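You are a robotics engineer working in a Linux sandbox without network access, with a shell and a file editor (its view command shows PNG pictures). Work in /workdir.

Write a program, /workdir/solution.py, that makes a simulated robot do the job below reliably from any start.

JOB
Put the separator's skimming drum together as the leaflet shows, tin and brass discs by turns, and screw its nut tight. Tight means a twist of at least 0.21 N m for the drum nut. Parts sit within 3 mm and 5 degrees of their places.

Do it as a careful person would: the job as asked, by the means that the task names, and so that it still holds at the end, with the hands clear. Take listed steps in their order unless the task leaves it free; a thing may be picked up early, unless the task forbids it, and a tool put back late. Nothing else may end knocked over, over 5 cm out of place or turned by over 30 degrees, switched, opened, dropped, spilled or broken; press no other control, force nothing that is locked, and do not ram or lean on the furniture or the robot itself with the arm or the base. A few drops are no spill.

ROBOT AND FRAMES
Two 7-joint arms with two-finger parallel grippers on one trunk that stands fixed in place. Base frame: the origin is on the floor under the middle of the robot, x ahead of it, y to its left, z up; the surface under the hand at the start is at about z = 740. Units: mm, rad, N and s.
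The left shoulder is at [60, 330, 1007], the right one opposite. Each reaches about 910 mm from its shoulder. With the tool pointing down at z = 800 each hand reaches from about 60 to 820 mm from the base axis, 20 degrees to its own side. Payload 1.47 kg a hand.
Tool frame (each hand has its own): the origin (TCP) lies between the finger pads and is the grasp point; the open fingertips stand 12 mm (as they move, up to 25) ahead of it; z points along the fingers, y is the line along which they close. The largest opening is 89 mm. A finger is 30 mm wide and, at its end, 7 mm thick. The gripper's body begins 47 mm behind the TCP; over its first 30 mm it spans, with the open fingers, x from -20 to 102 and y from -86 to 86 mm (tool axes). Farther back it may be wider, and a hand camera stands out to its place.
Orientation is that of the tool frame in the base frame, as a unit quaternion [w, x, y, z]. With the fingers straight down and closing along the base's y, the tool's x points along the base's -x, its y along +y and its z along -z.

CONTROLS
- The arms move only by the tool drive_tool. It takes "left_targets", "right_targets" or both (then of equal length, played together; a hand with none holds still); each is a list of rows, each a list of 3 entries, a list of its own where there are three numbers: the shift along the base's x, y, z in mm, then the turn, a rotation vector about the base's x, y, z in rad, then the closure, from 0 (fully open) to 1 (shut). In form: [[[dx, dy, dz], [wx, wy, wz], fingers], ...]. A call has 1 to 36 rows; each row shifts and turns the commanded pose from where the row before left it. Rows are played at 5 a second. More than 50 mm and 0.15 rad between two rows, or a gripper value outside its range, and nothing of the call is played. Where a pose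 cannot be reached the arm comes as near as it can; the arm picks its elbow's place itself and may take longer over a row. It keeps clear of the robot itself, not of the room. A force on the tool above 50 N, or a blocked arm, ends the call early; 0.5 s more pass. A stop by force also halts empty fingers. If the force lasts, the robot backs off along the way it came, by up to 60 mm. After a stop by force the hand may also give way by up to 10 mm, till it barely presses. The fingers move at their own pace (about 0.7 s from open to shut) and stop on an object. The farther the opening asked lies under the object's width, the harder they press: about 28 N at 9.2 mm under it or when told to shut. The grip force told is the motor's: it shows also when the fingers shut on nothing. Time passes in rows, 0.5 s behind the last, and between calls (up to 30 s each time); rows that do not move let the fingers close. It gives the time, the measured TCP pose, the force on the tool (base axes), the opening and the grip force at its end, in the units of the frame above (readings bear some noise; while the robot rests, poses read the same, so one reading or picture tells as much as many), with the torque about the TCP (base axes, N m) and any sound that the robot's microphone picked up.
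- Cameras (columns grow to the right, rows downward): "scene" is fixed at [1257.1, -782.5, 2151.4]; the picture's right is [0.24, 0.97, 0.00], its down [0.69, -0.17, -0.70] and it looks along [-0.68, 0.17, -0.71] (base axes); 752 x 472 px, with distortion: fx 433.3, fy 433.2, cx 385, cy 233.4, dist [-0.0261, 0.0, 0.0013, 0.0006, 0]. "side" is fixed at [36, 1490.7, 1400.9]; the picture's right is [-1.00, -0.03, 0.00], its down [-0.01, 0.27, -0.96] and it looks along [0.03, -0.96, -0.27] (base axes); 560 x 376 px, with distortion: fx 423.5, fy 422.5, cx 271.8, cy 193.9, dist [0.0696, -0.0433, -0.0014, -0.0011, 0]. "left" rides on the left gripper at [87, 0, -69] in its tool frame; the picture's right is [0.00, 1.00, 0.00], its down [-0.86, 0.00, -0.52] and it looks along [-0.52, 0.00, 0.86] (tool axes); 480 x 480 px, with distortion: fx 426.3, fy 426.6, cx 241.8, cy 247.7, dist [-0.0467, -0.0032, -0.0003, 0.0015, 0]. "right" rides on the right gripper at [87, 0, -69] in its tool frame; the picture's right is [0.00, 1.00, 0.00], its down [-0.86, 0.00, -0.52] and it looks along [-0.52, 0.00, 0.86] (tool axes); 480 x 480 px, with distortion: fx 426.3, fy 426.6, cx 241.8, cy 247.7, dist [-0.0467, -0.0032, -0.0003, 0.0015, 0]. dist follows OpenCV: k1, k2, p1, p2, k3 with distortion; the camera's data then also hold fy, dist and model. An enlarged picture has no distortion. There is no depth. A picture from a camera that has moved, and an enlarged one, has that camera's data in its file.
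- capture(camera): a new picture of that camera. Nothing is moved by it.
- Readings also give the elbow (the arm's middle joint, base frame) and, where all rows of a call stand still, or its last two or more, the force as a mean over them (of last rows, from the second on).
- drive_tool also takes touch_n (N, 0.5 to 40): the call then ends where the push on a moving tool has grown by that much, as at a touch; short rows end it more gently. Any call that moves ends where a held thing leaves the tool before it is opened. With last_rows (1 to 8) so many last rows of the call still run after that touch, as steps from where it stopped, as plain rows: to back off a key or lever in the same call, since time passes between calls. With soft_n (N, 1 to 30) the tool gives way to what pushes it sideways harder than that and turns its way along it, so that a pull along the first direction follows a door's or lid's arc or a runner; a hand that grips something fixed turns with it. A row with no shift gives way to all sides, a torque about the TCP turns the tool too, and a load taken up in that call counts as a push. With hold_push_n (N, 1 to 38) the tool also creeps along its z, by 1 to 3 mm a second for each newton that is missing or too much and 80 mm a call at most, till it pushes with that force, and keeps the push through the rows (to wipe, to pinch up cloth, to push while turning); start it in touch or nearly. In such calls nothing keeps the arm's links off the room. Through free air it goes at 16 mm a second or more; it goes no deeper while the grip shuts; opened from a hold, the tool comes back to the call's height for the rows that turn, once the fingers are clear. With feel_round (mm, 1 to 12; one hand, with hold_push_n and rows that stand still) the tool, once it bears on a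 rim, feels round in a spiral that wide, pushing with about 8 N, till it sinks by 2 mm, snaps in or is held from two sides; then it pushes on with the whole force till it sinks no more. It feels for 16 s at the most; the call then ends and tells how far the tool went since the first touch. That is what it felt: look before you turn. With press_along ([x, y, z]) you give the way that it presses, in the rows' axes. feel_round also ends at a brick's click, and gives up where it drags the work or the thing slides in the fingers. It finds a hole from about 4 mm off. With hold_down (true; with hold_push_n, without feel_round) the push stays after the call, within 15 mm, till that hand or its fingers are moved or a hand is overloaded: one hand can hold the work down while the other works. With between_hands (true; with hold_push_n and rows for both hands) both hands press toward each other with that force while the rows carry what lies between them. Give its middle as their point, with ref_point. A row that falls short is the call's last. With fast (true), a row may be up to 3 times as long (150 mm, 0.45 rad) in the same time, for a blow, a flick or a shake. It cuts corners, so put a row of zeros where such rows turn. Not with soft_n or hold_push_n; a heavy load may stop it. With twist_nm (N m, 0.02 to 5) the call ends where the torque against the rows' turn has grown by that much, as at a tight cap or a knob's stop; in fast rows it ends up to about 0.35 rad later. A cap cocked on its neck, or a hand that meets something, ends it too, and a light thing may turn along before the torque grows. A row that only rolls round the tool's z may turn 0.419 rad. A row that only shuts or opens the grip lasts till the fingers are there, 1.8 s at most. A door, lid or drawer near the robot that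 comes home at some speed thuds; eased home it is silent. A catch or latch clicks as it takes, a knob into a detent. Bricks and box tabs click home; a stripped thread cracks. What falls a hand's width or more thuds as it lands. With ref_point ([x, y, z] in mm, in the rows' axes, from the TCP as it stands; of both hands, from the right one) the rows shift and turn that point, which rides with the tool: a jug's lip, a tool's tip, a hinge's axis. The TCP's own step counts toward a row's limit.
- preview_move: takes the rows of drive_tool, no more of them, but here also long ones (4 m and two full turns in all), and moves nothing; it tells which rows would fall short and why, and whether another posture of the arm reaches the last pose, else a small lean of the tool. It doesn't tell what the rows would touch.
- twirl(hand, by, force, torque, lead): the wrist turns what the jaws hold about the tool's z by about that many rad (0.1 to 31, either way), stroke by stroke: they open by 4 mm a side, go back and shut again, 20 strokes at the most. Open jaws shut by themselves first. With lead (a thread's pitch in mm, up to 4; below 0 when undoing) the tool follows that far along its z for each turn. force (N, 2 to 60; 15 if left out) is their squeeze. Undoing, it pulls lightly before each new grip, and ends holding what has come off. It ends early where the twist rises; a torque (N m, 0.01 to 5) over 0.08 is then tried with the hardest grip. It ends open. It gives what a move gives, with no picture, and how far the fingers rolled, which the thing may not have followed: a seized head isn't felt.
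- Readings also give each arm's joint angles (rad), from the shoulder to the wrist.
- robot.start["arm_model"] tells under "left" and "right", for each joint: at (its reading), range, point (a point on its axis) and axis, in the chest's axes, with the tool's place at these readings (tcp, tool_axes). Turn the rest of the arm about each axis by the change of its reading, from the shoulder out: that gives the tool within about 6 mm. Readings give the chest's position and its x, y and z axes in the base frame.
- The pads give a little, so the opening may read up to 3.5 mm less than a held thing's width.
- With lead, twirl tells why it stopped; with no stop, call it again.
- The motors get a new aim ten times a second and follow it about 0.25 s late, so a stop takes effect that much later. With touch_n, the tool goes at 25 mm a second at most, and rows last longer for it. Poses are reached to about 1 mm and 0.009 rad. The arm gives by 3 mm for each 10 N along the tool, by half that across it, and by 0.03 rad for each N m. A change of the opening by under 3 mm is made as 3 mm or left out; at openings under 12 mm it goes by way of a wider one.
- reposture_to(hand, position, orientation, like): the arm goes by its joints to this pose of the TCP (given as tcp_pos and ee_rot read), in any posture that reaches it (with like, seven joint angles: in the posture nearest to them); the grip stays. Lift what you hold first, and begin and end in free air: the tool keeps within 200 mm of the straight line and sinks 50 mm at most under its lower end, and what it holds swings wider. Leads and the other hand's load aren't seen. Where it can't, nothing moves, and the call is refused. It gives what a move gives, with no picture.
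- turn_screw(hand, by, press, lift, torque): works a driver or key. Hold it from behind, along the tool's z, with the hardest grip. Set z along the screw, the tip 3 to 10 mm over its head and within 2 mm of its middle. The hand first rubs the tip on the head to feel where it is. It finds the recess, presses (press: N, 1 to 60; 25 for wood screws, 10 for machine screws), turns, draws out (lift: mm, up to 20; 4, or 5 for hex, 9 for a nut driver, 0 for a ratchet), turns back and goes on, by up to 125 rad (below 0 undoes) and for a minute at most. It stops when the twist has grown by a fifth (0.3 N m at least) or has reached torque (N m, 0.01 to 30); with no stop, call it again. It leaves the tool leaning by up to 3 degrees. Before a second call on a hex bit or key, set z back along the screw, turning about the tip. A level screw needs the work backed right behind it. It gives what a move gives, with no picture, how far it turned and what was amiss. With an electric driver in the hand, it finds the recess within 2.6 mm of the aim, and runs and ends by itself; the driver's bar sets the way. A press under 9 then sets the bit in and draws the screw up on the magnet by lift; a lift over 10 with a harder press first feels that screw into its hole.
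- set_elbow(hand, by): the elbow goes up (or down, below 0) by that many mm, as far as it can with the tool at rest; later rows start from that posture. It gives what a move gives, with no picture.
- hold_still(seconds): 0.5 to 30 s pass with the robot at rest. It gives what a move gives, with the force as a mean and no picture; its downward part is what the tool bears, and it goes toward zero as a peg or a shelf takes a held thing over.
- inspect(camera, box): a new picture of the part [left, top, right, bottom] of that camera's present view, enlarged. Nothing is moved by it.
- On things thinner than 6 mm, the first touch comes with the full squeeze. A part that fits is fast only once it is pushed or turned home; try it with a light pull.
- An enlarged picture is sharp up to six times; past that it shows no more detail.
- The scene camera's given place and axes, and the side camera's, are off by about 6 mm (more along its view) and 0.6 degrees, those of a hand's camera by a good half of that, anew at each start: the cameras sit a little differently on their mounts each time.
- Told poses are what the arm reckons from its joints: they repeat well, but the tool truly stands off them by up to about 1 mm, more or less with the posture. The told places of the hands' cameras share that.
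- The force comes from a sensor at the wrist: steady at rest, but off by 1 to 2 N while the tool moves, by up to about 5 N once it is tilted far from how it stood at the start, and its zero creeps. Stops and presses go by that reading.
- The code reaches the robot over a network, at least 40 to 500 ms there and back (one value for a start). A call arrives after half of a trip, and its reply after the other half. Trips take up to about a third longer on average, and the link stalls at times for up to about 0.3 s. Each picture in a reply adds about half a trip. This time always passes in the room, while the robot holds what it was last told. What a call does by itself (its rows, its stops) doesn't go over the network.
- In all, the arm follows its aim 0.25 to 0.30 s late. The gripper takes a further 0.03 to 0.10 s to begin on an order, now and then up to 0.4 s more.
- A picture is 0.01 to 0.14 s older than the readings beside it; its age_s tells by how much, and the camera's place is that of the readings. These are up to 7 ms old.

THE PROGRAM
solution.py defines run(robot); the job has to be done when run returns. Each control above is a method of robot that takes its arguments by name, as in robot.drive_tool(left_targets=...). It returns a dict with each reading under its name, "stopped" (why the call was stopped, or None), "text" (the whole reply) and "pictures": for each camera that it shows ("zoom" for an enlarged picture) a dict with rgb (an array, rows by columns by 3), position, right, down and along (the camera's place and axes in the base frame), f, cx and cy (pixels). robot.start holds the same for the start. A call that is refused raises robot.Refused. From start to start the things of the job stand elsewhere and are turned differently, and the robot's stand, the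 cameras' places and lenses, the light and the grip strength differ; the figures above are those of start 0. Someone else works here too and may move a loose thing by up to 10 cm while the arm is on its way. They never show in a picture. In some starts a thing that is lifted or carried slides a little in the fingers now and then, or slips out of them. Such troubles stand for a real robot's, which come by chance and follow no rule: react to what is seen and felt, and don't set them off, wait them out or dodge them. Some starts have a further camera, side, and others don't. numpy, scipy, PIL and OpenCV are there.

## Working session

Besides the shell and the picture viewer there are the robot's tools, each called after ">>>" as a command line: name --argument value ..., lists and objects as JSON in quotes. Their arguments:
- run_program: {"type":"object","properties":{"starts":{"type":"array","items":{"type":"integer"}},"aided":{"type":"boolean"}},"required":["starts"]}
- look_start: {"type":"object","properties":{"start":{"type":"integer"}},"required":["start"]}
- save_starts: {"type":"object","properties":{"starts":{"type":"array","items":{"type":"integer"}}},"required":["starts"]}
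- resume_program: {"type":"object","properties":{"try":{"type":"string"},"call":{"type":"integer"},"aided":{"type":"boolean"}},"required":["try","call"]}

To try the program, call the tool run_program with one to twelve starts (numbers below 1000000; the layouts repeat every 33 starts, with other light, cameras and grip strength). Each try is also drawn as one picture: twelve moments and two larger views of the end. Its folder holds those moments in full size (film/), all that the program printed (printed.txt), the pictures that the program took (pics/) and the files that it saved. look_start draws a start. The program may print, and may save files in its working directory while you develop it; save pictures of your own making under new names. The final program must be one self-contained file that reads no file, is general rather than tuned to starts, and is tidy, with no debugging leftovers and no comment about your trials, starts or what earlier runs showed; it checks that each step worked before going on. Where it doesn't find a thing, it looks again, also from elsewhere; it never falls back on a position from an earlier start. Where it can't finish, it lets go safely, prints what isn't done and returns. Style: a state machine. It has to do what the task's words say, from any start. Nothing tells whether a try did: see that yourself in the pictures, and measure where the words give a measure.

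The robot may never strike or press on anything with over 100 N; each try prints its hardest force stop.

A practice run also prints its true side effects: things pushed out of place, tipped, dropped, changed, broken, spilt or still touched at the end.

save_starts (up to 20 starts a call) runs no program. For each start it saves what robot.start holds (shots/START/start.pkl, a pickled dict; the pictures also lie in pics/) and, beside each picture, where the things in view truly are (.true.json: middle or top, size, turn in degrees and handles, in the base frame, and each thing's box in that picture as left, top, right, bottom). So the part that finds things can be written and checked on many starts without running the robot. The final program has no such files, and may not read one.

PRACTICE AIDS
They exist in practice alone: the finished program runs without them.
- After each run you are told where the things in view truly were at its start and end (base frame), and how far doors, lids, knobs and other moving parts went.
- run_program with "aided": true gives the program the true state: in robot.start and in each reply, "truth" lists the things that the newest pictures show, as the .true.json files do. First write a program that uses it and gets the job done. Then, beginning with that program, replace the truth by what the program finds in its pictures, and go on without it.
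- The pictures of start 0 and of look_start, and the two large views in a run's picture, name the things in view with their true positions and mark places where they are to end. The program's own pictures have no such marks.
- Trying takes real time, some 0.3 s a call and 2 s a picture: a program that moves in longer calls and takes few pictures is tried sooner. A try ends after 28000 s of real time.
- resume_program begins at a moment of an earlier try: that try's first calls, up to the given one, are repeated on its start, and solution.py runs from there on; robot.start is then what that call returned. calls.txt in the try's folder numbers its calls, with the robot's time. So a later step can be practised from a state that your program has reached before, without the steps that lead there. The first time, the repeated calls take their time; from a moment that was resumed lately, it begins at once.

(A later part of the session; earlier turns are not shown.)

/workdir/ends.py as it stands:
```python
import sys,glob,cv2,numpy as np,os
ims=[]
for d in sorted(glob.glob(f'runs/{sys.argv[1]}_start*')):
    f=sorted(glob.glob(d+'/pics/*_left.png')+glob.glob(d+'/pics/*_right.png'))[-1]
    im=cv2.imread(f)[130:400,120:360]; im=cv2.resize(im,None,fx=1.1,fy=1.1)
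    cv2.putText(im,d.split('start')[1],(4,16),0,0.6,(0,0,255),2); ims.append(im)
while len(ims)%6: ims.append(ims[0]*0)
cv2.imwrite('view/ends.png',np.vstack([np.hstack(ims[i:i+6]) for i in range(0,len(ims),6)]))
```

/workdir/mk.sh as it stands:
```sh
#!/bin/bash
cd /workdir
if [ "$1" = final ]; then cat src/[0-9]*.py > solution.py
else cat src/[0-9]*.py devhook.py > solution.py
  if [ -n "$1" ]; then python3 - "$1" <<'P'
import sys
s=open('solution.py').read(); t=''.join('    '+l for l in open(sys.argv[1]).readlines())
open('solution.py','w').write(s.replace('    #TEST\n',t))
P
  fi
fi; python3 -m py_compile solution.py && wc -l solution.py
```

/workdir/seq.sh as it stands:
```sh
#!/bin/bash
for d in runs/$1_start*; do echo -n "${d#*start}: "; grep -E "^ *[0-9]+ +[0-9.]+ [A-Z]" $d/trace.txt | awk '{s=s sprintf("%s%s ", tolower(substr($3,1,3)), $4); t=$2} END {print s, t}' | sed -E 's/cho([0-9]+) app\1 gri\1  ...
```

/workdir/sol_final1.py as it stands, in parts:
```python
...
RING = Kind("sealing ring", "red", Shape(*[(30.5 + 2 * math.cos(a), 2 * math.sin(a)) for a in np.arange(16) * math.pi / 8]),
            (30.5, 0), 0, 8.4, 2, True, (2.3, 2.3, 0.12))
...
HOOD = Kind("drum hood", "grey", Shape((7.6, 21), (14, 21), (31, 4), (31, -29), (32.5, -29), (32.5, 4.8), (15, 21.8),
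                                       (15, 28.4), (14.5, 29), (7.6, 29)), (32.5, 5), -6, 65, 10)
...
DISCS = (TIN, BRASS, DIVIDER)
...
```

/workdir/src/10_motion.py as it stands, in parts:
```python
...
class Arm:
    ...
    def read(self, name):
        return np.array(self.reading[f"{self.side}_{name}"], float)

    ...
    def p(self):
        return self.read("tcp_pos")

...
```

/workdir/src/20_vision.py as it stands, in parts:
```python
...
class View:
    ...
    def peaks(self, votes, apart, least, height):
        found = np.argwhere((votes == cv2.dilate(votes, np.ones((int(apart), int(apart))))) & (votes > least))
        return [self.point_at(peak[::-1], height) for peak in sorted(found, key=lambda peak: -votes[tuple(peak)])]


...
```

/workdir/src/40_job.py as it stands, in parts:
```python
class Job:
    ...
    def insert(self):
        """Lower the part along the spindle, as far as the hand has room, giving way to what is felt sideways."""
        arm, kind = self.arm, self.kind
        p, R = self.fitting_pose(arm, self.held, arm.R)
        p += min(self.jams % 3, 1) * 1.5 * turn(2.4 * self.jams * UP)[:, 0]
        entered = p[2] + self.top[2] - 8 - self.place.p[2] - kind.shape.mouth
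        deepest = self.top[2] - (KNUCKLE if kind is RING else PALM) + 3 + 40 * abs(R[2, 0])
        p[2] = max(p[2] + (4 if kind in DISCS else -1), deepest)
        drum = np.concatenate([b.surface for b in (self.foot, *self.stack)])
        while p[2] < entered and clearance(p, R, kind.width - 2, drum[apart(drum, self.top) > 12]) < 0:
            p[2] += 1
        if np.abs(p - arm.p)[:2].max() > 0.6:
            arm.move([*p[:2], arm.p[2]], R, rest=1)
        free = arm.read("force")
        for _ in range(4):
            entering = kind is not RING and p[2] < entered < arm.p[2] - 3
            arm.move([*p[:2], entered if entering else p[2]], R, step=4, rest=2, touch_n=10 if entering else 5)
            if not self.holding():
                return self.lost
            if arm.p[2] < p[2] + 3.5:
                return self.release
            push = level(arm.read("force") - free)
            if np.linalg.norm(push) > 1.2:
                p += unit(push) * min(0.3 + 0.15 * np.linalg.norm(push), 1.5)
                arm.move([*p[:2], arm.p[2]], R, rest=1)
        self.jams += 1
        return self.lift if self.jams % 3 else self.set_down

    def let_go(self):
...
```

```bash
cd /workdir && python3 - <<'P'
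s=open('src/40_job.py').read()
old="""        self.jams += 1
        return self.lift if self.jams % 3 else self.set_down
"""
new="""        if kind is not RING and arm.p[2] < entered + 2:
            return self.release   # pulled back up the spindle, it could bind and lift the foot out of its socket
        self.jams += 1
        return self.lift if self.jams % 3 else self.set_down
"""
assert old in s
open('src/40_job.py','w').write(s.replace(old,new))
P
cat > t_deep.txt <<'E'
_cl=clearance
globals()['clearance']=lambda *a: 20 if _S['state']=='insert' and job.step in (3,5,8) else _cl(*a)
_ch=job.choose
def choose():
    for k in DISCS: k.depth=6 if job.jams else 14
    HOOD.depth=22
    return _ch()
job.choose=choose
E
./mk.sh t_deep.txt
```

```text
1294 solution.py
```

>>> run_program --starts '[60,65,66]' --aided true

```text
start 60: the program ran to its end; ended at 601 s after 316 calls; force stops 0; side effects: none; picture: runs/044_start60/film.png
truly, at the start (base frame, mm): sealing ring middle [730.0, 130.0, 762.0], turned -90.0 degrees; tin disc middle [555.0, 125.0, 775.0], turned -90.0 degrees; brass disc middle [555.0, -105.0, 775.0], turned -90.0 degrees; tin disc middle [555.0, 215.0, 775.0], turned -90.0 degrees; brass disc middle [555.0, -195.0, 775.0], turned -90.0 degrees; tin disc middle [640.0, 125.0, 775.0], turned -90.0 degrees; brass disc middle [640.0, -105.0, 775.0], turned -90.0 degrees; tin disc middle [640.0, 215.0, 775.0], turned -90.0 degrees; dividing disc middle [640.0, -195.0, 779.0], turned -90.0 degrees; drum hood middle [760.0, -125.0, 781.0], turned -175.0 degrees; drum nut middle [755.0, -20.0, 758.0], turned 77.0 degrees; drum foot middle [600.0, 10.0, 800.0], turned -90.0 degrees; drying board middle [640.0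, 10.0, 763.0], turned -90.0 degrees
truly, at the end (base frame, mm): sealing ring middle [600.0, 11.0, 774.0], turned -93.0 degrees; tin disc middle [600.0, 10.0, 794.0], turned -92.0 degrees; brass disc middle [600.0, 10.0, 798.0], turned -92.0 degrees; tin disc middle [600.0, 9.0, 810.0], turned -90.0 degrees; brass disc middle [600.0, 10.0, 806.0], turned -91.0 degrees; tin disc middle [600.0, 9.0, 786.0], turned -92.0 degrees; brass disc middle [600.0, 10.0, 790.0], turned -92.0 degrees; tin disc middle [600.0, 10.0, 802.0], turned -91.0 degrees; dividing disc middle [600.0, 10.0, 818.0], turned -90.0 degrees; drum hood middle [600.0, 10.0, 805.0], turned -171.0 degrees; drum nut middle [600.0, 10.0, 841.0], turned 45.0 degrees
truly, parts that move: brown mailer left inner wall turns from 90 (shut) to 0 (open) degrees: 0 at the start, 0 to 0 on the way, 0 at the end; brown mailer left outer wall turns from 90 (shut) to 0 (open) degrees: 0 at the start, 0 to 0 on the way, 0 at the end; brown mailer left front ear turns from 90 (shut) to 0 (open) degrees: -0 at the start, -0 to -0 on the way, -0 at the end; brown mailer back wall turns from 90 (shut) to 0 (open) degrees: 0 at the start, 0 to 0 on the way, 0 at the end; brown mailer lid turns from 90 (shut) to 0 (open) degrees: 0 at the start, 0 to 0 on the way, 0 at the end
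step 11

start 65: the program ran to its end; ended at 752 s after 350 calls; force stops 0; side effects: none; picture: runs/044_start65/film.png
truly, at the start (base frame, mm): sealing ring middle [730.0, 130.0, 762.0], turned -90.0 degrees; tin disc middle [555.0, 125.0, 775.0], turned -90.0 degrees; brass disc middle [555.0, -105.0, 775.0], turned -90.0 degrees; tin disc middle [555.0, 215.0, 775.0], turned -90.0 degrees; brass disc middle [555.0, -195.0, 775.0], turned -90.0 degrees; tin disc middle [640.0, 125.0, 775.0], turned -90.0 degrees; brass disc middle [640.0, -105.0, 775.0], turned -90.0 degrees; tin disc middle [640.0, 215.0, 775.0], turned -90.0 degrees; dividing disc middle [640.0, -195.0, 779.0], turned -90.0 degrees; drum hood middle [730.0, -201.0, 781.0], turned -105.0 degrees; drum nut middle [744.0, -46.0, 758.0], turned -174.0 degrees; drum foot middle [600.0, 10.0, 800.0], turned -90.0 degrees; drying board middle [640.0, 10.0, 763.0], turned -90.0 degrees
truly, at the end (base frame, mm): sealing ring middle [600.0, 9.0, 774.0], turned -96.0 degrees; tin disc middle [600.0, 9.0, 794.0], turned -97.0 degrees; brass disc middle [600.0, 9.0, 790.0], turned -95.0 degrees; tin disc middle [600.0, 10.0, 810.0], turned -92.0 degrees; brass disc middle [600.0, 9.0, 806.0], turned -98.0 degrees; tin disc middle [600.0, 10.0, 786.0], turned -92.0 degrees; brass disc middle [600.0, 9.0, 798.0], turned -96.0 degrees; tin disc middle [600.0, 9.0, 802.0], turned -98.0 degrees; dividing disc middle [600.0, 10.0, 818.0], turned -88.0 degrees; drum hood middle [600.0, 10.0, 805.0], turned -105.0 degrees; work kitchen light switch middle [901.0, 510.0, 1100.0], turned to 14.0 degrees (shut 0.0, open 14.0); hall light switch middle [901.0, 605.0, 1100.0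], turned to 14.0 degrees (shut 0.0, open 14.0)
truly, parts that move: work kitchen light switch turns from 0 (shut) to 14 (open) degrees: 14 at the start, 14 to 14 on the way, 14 at the end; hall light switch turns from 0 (shut) to 14 (open) degrees: 14 at the start, 14 to 14 on the way, 14 at the end; brown mailer back wall turns from 90 (shut) to 0 (open) degrees: 0 at the start, 0 to 0 on the way, 0 at the end; brown mailer front wall turns from 90 (shut) to 0 (open) degrees: 0 at the start, 0 to 0 on the way, 0 at the end; brown mailer right front ear turns from 90 (shut) to 0 (open) degrees: -0 at the start, -0 to -0 on the way, -0 at the end; brown mailer lid turns from 90 (shut) to 0 (open) degrees: 0 at the start, 0 to 0 on the way, 0 at the end
step 11

start 66: the program ran to its end; ended at 719 s after 326 calls; force stops 0; side effects: none; picture: runs/044_start66/film.png
truly, at the start (base frame, mm): sealing ring middle [730.0, 130.0, 762.0], turned -90.0 degrees; tin disc middle [555.0, 125.0, 775.0], turned -90.0 degrees; brass disc middle [555.0, -105.0, 775.0], turned -90.0 degrees; tin disc middle [555.0, 215.0, 775.0], turned -90.0 degrees; brass disc middle [555.0, -195.0, 775.0], turned -90.0 degrees; tin disc middle [640.0, 125.0, 775.0], turned -90.0 degrees; brass disc middle [640.0, -105.0, 775.0], turned -90.0 degrees; tin disc middle [640.0, 215.0, 775.0], turned -90.0 degrees; dividing disc middle [640.0, -195.0, 779.0], turned -90.0 degrees; drum hood middle [730.0, -110.0, 781.0], turned -90.0 degrees; drum nut middle [765.0, -19.0, 758.0], turned 151.0 degrees; drum foot middle [600.0, 10.0, 800.0], turned -90.0 degrees
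truly, at the end (base frame, mm): sealing ring middle [601.0, 10.0, 774.0], turned -84.0 degrees; tin disc middle [600.0, 10.0, 794.0], turned -88.0 degrees; brass disc middle [600.0, 10.0, 798.0], turned -88.0 degrees; tin disc middle [600.0, 10.0, 810.0], turned -86.0 degrees; brass disc middle [600.0, 10.0, 806.0], turned -86.0 degrees; tin disc middle [600.0, 10.0, 786.0], turned -78.0 degrees; brass disc middle [600.0, 10.0, 790.0], turned -88.0 degrees; tin disc middle [600.0, 10.0, 802.0], turned -88.0 degrees; dividing disc middle [600.0, 10.0, 818.0], turned -89.0 degrees; drum hood middle [600.0, 10.0, 805.0], turned -89.0 degrees; drum nut middle [600.0, 10.0, 841.0], turned 121.0 degrees; work kitchen light switch middle [901.0, 510.0, 1100.0], turned to 14.0 degrees (shut 0.0, open 14.0); key dish middle [765.0, 740.0, 856.0], turned -77.0 degrees
truly, parts that move: work kitchen light switch turns from 0 (shut) to 14 (open) degrees: 14 at the start, 14 to 14 on the way, 14 at the end; brown mailer back wall turns from 90 (shut) to 0 (open) degrees: 0 at the start, 0 to 0 on the way, 0 at the end; brown mailer front wall turns from 90 (shut) to 0 (open) degrees: 0 at the start, 0 to 0 on the way, 0 at the end; brown mailer lid turns from 90 (shut) to 0 (open) degrees: 0 at the start, 0 to 0 on the way, 0 at the end
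step 11
```

```bash
cd /workdir && python3 ends.py 044 && ./seq.sh 044 | cut -c1-900
```

```text
60: 0+ 1+ 2+ cho app gri cho app cho sea 3+ 4+ lin che 5+ 6+ 7+ lin che 8+ 9+ 10+ scr che scr che scr che scr fin  597.3
65: 0+ 1+ 2+ 3+ 4+ lin che cho app gri cho app cho sea 5+ 6+ cho app gri lif car ali ins los che nud che nud che lin che 8+ 9+ 10+ scr che scr che scr che scr fin  748.8
66: 0+ cho app gri lif car ali ins los che 2+ 3+ 4+ lin che 5+ 6+ lin che 7+ 8+ lin che 9+ 10+ scr che scr che scr che scr che scr che scr fin  715.8
```

View /workdir/view/ends.png

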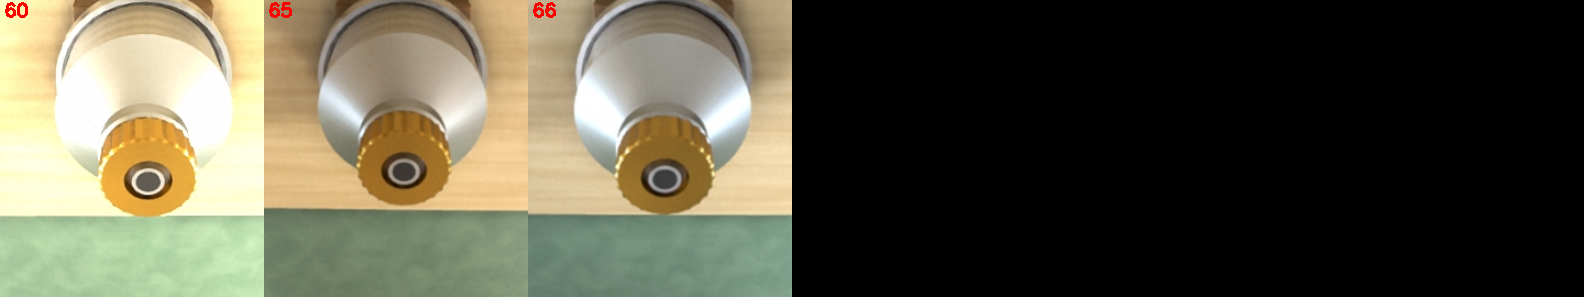

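```bash
cd /workdir && ./mk.sh final && grep -n "print(\|open(\|truth\|import " solution.py && cat src/20_vision.py && sed -n '141,400p' src/25_shapes.py; python3 -m pyflakes solution.py 2>&1 | head
```

```text
1208 solution.py
12:import contextlib
13:import itertools
14:import math
15:from dataclasses import dataclass, field, replace
17:import cv2
18:import numpy as np
19:from scipy.optimize import least_squares
20:from scipy.spatial.transform import Rotation
1192:        print("Not done:", ", ".join(kind.name for kind, _ in STEPS[self.step:]), "and tightening the nut")
1207:            print("A call was refused:", refusal)

# Green over red, and blue over green.
TINTS = {"red": (0.53, 0.72), "yellow": (0.74, 0.45), "grey": (0.97, 0.95), "blue": (1.34, 1.12)}


class Shape:
    """A solid of revolution about z, given by its section: (radius, height) corners, anticlockwise."""

    def __init__(self, *corners):
        self.a = np.array(corners, float)
        self.b = np.roll(self.a, -1, axis=0)
        self.normal = unit(self.b - self.a) @ [[0, -1], [1, 0]]
        self.radius, self.half = self.a[:, 0].max(), self.a[:, 1].max()
        self.hole = self.a[:, 0].min()
        self.mouth = self.a[self.a[:, 0] < self.hole + 0.5, 1].min()
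        section = np.concatenate([np.linspace(a, b, 1 + int(math.dist(a, b) / 5), endpoint=False) for a, b in zip(self.a, self.b)])
        self.surface = self.sweep(section, 6 + section[:, 0])
        pieces = np.roll(section, -1, axis=0) - section
        self.skin = self.sweep(section + pieces / 2, np.linalg.norm(pieces, axis=1) * (section + pieces / 2)[:, 0] / 2)

    @staticmethod
    def sweep(section, counts):
        return np.array([(r * math.cos(t), r * math.sin(t), z) for (r, z), n in zip(section, counts)
                         for t in np.linspace(0, 2 * math.pi, int(n), endpoint=False)])

    def hides(self, points, eye):
        """Which of the points the solid hides from the eye (all in its own frame)."""
        d = unit(eye - points)[:, None]
        o = points[:, None]
        nr, nz = self.normal.T
        c, e = (self.normal * self.a).sum(1) - nz * o[..., 2], nz * d[..., 2]
        qa = nr ** 2 * (d[..., :2] ** 2).sum(-1) - e ** 2 + 1e-12
        qb = nr ** 2 * (o * d)[..., :2].sum(-1) + c * e
        square = qb ** 2 - qa * (nr ** 2 * (o[..., :2] ** 2).sum(-1) - c ** 2)
        hidden = np.zeros(len(points), bool)
        for sign in (-1, 1):
            t = (-qb + sign * np.sqrt(np.maximum(square, 0))) / qa
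            hit = o + t[..., None] * d
            section = np.stack([np.hypot(hit[..., 0], hit[..., 1]), hit[..., 2]], -1) - self.a
            share = (section * (self.b - self.a)).sum(-1) / ((self.b - self.a) ** 2).sum(-1)
            on_face = (np.abs((section * self.normal).sum(-1)) < 0.01) & (share >= 0) & (share <= 1)
            hidden |= (on_face & (t > 0.7)).any(1)
        return hidden

    def outline(self, eye, spacing):
        """Points and directions along the creases and limbs that the eye sees."""
        points, directions = [], []
        bearing, distance = math.atan2(eye[1], eye[0]), math.hypot(eye[0], eye[1])
        for (r, z), end, before, after in zip(self.a, self.b, np.roll(self.normal, 1, axis=0), self.normal):
            if r > 0:
                angle = bearing + np.linspace(0, 2 * math.pi, max(16, int(6.3 * r / spacing)), endpoint=False)
                sight = np.stack([distance * np.cos(angle - bearing) - r, np.full(len(angle), eye[2] - z)], 1)
                faces = sight @ before > 0, sight @ after > 0
                convex = before[0] * after[1] > before[1] * after[0]
                angle = angle[(faces[0] ^ faces[1]) & convex | faces[0] & faces[1] & (before @ after < 0.85)]
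                points.append(np.stack([r * np.cos(angle), r * np.sin(angle), z + 0 * angle], 1))
                directions.append(np.stack([-np.sin(angle), np.cos(angle), 0 * angle], 1))
            n = int(math.dist((r, z), end) / spacing)
            if after[0] > 0.1 and n and abs(r - after[1] / after[0] * (eye[2] - z)) < distance:
                spread = math.acos((r - after[1] / after[0] * (eye[2] - z)) / distance)
                for angle in (bearing - spread, bearing + spread):
                    lift = np.array([[math.cos(angle), math.sin(angle), 0], UP])
                    points.append(((r, z) + np.outer((np.arange(n) + 0.5) / n, end - (r, z))) @ lift)
                    directions.append(np.tile(unit(end - (r, z)) @ lift, (n, 1)))
        points, directions = np.concatenate(points), np.concatenate(directions)
        seen = ~self.hides(points, eye)
        return points[seen], directions[seen]


@dataclass(eq=False)
class Body:
    """A kind of thing at a pose, with how well the pictures bore that pose out (0 to 1)."""

    kind: "Kind"
    p: np.ndarray
    R: np.ndarray = field(default_factory=lambda: np.eye(3))
    quality: float = 0.0

    @property
    def shape(self):
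        return self.kind.shape

    @property
    def axis(self):
        return self.R[:, 2]

    @property
    def tilt(self):
        return math.acos(np.clip(self.axis[2], -1, 1))

    @property
    def heading(self):
        return math.atan2(self.R[1, 0], self.R[0, 0])

    @property
    def surface(self):
        return self.world(self.shape.surface)

    def carried(self, p, R):
        """The body, given in a frame, with that frame at a pose."""
        return replace(self, p=p + R @ self.p, R=R @ self.R)

    def relative(self, p, R):
        """The body in the frame that is at a pose."""
        return replace(self, p=(self.p - p) @ R, R=R.T @ self.R)

    def local(self, points):
        return (points - self.p) @ self.R

    def world(self, points):
        return points @ self.R.T + self.p


class View:
    """A hand camera's picture, undistorted, with the pose and opening of the hand that took it."""

    def __init__(self, picture, p, R, opening, mount):
        self.p, self.R, self.fingers = p, R, hand_boxes(opening)[:6]
        self.set_mount(mount)
        self.K = np.array([[picture["f"], 0, picture["cx"]], [0, picture.get("fy", picture["f"]), picture["cy"]], [0, 0, 1]])
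        rgb = picture["rgb"].astype(np.float32)
        self.size = rgb.shape[1::-1]
        maps = cv2.initUndistortRectifyMap(self.K, np.array(picture.get("dist", [0.0] * 5), float), None, self.K, self.size, cv2.CV_32FC1)
        self.rgb = cv2.GaussianBlur(cv2.remap(rgb, *maps, cv2.INTER_CUBIC, borderMode=cv2.BORDER_REPLICATE), (0, 0), 0.7)
        self.tint = np.diff(np.log(np.maximum(self.rgb, 0) + 4), axis=2)
        redness = 220 * np.clip((self.rgb[..., 0] - self.rgb[..., 1]) / (self.rgb[..., :2].sum(2) + 30), 0.15, 0.45)
        self.gradients, self.red_gradients = ([cv2.Sobel(image, cv2.CV_32F, 1 - k, k, scale=1 / 8) for k in (0, 1)]
                                              for image in (self.rgb, np.dstack([redness] * 3)))
        self.grain = float(np.median(np.linalg.norm(self.gradients[0], axis=2)))

    def set_mount(self, mount):
        self.eye, self.axes = self.p + self.R @ mount[0], self.R @ mount[1]

    def project(self, points):
        q = (points - self.eye) @ self.axes @ self.K.T
        return q[..., :2] / np.maximum(q[..., 2:], 1e-3)

    def point_at(self, pixel, height):
        ray = self.axes @ np.linalg.solve(self.K, [pixel[0], pixel[1], 1.0])
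        return self.eye + ray * (height - self.eye[2]) / ray[2]

    def at(self, image, pixels):
        flat = np.asarray(pixels, np.float32).reshape(len(pixels), -1, 2)
        return cv2.remap(image, flat, None, cv2.INTER_LINEAR).reshape(pixels.shape[:-1] + image.shape[2:])

    def sees(self, points, others):
        """Which points are in the picture and hidden neither by the fingers nor by the other bodies."""
        pixels = self.project(points)
        seen = ((pixels > 4) & (pixels < np.subtract(self.size, 5))).all(1)
        eye = (self.eye - self.p) @ self.R
        crossings = (self.fingers - eye) / ((points - self.eye) @ self.R + 1e-9)[:, None, None]
        entry, leave = crossings.min(2).max(2), crossings.max(2).min(2)
        seen &= ~((entry < leave) & (entry < 0.98) & (leave > 0)).any(1)
        for other in others:
            off = np.linalg.norm(np.cross(other.p - self.eye, unit(points - self.eye)), axis=1)
            near = seen & (off < other.shape.radius + other.shape.half)
            if near.any():
                seen[near] = ~other.shape.hides(other.local(points[near]), other.local(self.eye))
        return seen

    def edges(self, body, others):
        """The body's outline as far as it is in sight: world points, pixels and normals in the picture."""
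        spacing = 4 * np.linalg.norm(body.p - self.eye) / self.K[0, 0]
        points, directions = body.shape.outline(body.local(self.eye), spacing)
        points, directions = body.world(points), directions @ body.R.T
        seen = self.sees(points, others)
        points, directions = points[seen], directions[seen]
        pixels = self.project(points)
        return points, pixels, unit(self.project(points + 0.1 * directions) - pixels) @ [[0, -1], [1, 0]]

    def contrast(self, pixels, normals, offsets, red):
        """Edges that run across the normals, at offsets along them: their strength (0 to 1) and steepness."""
        line = pixels[:, None] + offsets[:, None] * normals[:, None]
        gx, gy = (self.at(g, line) for g in (self.red_gradients if red else self.gradients))
        nx, ny = normals[:, None, None, 0], normals[:, None, None, 1]
        across, along = np.linalg.norm(gx * nx + gy * ny, axis=2), np.linalg.norm(gy * nx - gx * ny, axis=2)
        strength = np.maximum(across - along - self.grain, 0)
        return strength / (strength + 4 + 2 * self.grain), across

    def colour(self, body, others=()):
        """The name of the colour that most of the body's visible surface has."""
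        points = body.shape.skin[~body.shape.hides(body.shape.skin, body.local(self.eye))]
        points = body.world(points)
        points = points[self.sees(points, others)]
        if len(points) < 10:
            return None
        tint = np.median(self.at(self.tint, self.project(points)), axis=0)
        return min(TINTS, key=lambda name: np.linalg.norm(tint - np.log(TINTS[name])))

    def circles(self, radius, height):
        """Places where a picture from above suggests a level circle of this radius at about this height."""
        gx, gy = self.gradients
        bearing = np.stack([(gx * gx - gy * gy).sum(2), 2 * (gx * gy).sum(2)])
        steep = np.hypot(*bearing) ** 0.5
        bearing /= (steep + 1e-3) * (steep + 4 + 2 * self.grain)
        r = self.K[0, 0] * radius / (self.eye[2] - height)
        y, x = np.mgrid[-int(r) - 5:int(r) + 6, -int(r) - 5:int(r) + 6]
        ring = np.exp(-((np.hypot(x, y) - r) / (1 + 0.04 * r)) ** 2)
        ring = ring / ring.sum() * np.exp(2j * np.arctan2(y, x))
        votes = sum(cv2.filter2D(f, -1, k, borderType=cv2.BORDER_CONSTANT) for f, k in zip(bearing, (ring.real, ring.imag)))
        return self.peaks(votes, r, 0.08, height)[:14]

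    def patches(self, kind, height):
        """Places where a picture from above has a patch of a kind's size and colour."""
        r = self.K[0, 0] * kind.shape.radius / (self.eye[2] - height)
        likeness = np.maximum(0.4 - np.linalg.norm(self.tint - np.log(TINTS[kind.colour]), axis=2), 0)
        votes = cv2.GaussianBlur(likeness, (0, 0), 0.7 * r) - cv2.GaussianBlur(likeness, (0, 0), 1.2 * r)
        return self.peaks(votes, r, 0.004, height)

    def peaks(self, votes, apart, least, height):
        found = np.argwhere((votes == cv2.dilate(votes, np.ones((int(apart), int(apart))))) & (votes > least))
        return [self.point_at(peak[::-1], height) for peak in sorted(found, key=lambda peak: -votes[tuple(peak)])]


def fit(body, views, doubt, others=()):
    """Fit a body's pose to the edges in the views. doubt: mm across and along the first view, rad of tilt."""
    sight = turn(swing(UP, unit(body.p - views[0].eye))).T
    doubt = np.array(doubt, float)[[0, 0, 1, 2, 2]] + 1e-6
    start, random = body, np.random.default_rng(0)
    for wide in (True, False, False):
        slopes, strengths, steeps, sectors = [], [], [], []
        offsets = np.arange(-40, 40.1, 1.0) if wide else np.arange(-4, 4.1, 0.5)
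        tilts = body.R.T[:2]
        for view in views:
            points, pixels, normals = view.edges(body, others)
            if len(points):
                moves = [*sight, *(np.cross(w, points - body.p) for w in tilts)]
                slopes.append(np.stack([((view.project(points + m / 100) - pixels) * normals).sum(1) for m in moves], 1) * 100 * doubt)
                strength, steep = view.contrast(pixels, normals, offsets, body.kind.colour == "red")
                strengths.append(strength)
                steeps.append(steep)
                sectors.append(np.rint(np.arctan2(*normals.T) * 4 / math.pi).astype(int) % 4)
        if sum(map(len, slopes)) < 25:
            return replace(body, quality=0.0)
        slopes, strengths, steeps, sectors = map(np.concatenate, (slopes, strengths, steeps, sectors))
        rows = np.arange(len(slopes))
        if wide:
            steps, quality = np.zeros((20, 5)), 0.0
            for width, blur in ((1.0, 2.5), (0.45, 1.7), (0.2, 1.1), (0.08, 0.6)):
                table = cv2.GaussianBlur(strengths, (0, 1), blur)
                trials = np.concatenate([steps, np.repeat(steps, 60, 0) + width * random.standard_normal((1200, 5))])
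                index = np.clip(np.rint(trials @ slopes.T + 40).astype(int), 0, 80)
                steps = trials[np.argsort(0.002 * (trials ** 2).sum(1) - table[rows, index].mean(1))[:20]]
            step = steps[0]
        else:
            peaks = (steeps[:, 1:-1] >= steeps[:, :-2]) & (steeps[:, 1:-1] > steeps[:, 2:])
            best = np.argmax(peaks * strengths[:, 1:-1] * np.exp(-(offsets[1:-1] / 2.5) ** 2), 1)
            low, mid, high = (steeps[rows, best + k] for k in range(3))
            found = offsets[best + 1] + 0.25 * np.clip((high - low) / np.maximum(2 * mid - low - high, 1e-6), -1, 1)
            weight = strengths[rows, best + 1] * peaks[rows, best]
            gone = np.r_[sight @ (body.p - start.p), tilts @ swing(start.axis, body.axis)] / doubt
            step = np.zeros(5)
            for tolerance in (2.0, 1.0, 0.7, 0.7):
                w = weight / (1 + ((found - slopes @ step) / tolerance) ** 2) ** 2
                step = np.linalg.solve((slopes.T * w) @ slopes + np.eye(5), (slopes.T * w) @ found - gone)
            met = (weight > 0.2) & (np.abs(found - slopes @ step) < 1.0)
            quality = float(np.mean(np.bincount(sectors, met, 4) / np.maximum(np.bincount(sectors, minlength=4), 1)))
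        step = step * doubt
        body = replace(body, p=body.p + step[:3] @ sight, R=turn(step[3:] @ tilts) @ body.R, quality=quality)
    return body


def fit_any_way(kind, p, views, others):
    """The best pose for a thing near a place, whichever way up it lies."""
    axes = [turn([tilt * math.cos(a), tilt * math.sin(a), 0]) for tilt in np.linspace(0, math.pi, 7)
            for a in np.linspace(0, 2 * math.pi, 1 + int(11 * math.sin(tilt)), endpoint=False)]
    fits = [Body(kind, p, R) for R in axes if R[2, 2] > -0.1 or not kind.reversible]
    for doubt, kept in (((6, 10, 0.17), 10), ((3, 5, 0.12), 3), ((1, 2, 0.04), 1)):
        fits = [fit(b, views, doubt, others) for b in fits]
        for b in fits:
            b.quality *= min(1, 1.25 * len(views[0].edges(b, others)[0]) / (1 + len(views[0].edges(b, ())[0])))
        fits = sorted(fits, key=lambda b: -b.quality)[:kept]
    if kind.reversible and fits[0].axis[2] < 0:
        fits[0].R = fits[0].R @ DOWN
    return fits[0]


def turned_by_dots(disc, view, others=()):
    """The disc with its own x toward one of the three dots on its cone, or None if no dots show."""
    angles = np.arange(360) * math.pi / 180
    rings = [np.stack([r * np.cos(angles), r * np.sin(angles), np.full(360, 30.8 - 1.04 * r - disc.shape.half)], 1)
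             for r in (14.8, 19.0, 23.2)]
    inner, middle, outer = (np.log(view.at(view.rgb, view.project(disc.world(ring))).sum(1) + 20) for ring in rings)
    seen = view.sees(disc.world(rings[1]), others) & ~disc.shape.hides(rings[1], disc.local(view.eye))
    around = np.min([inner, outer, (np.roll(middle, 12) + np.roll(middle, -12)) / 2], axis=0)
    darkness = (np.maximum(around - middle, 0) * seen).reshape(3, 120).sum(0)
    darkness = np.convolve(np.tile(darkness, 3), np.ones(9) / 9, "same")[120:240]
    if darkness.max() < 0.22:
        return None
    bearing = np.angle((darkness > 0.6 * darkness.max()) * darkness @ np.exp(3j * angles[:120])) / 3
    return replace(disc, R=disc.R @ turn(bearing * UP))
python3.13: No module named pyflakes
```

```bash
cd /workdir && python3 - <<'P'
s=open('src/20_vision.py').read()
s=s.replace("def peaks(self, votes, apart, least, height):","def peaks(self, votes, spacing, least, height):").replace("np.ones((int(apart), int(apart)))","np.ones((int(spacing), int(spacing)))")
open('src/20_vision.py','w').write(s)
P
./mk.sh final && cp solution.py sol_final2.py && md5sum solution.py
```

```text
1208 solution.py
ff68738df2ec454770cfa48492cf7e52  solution.py
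```

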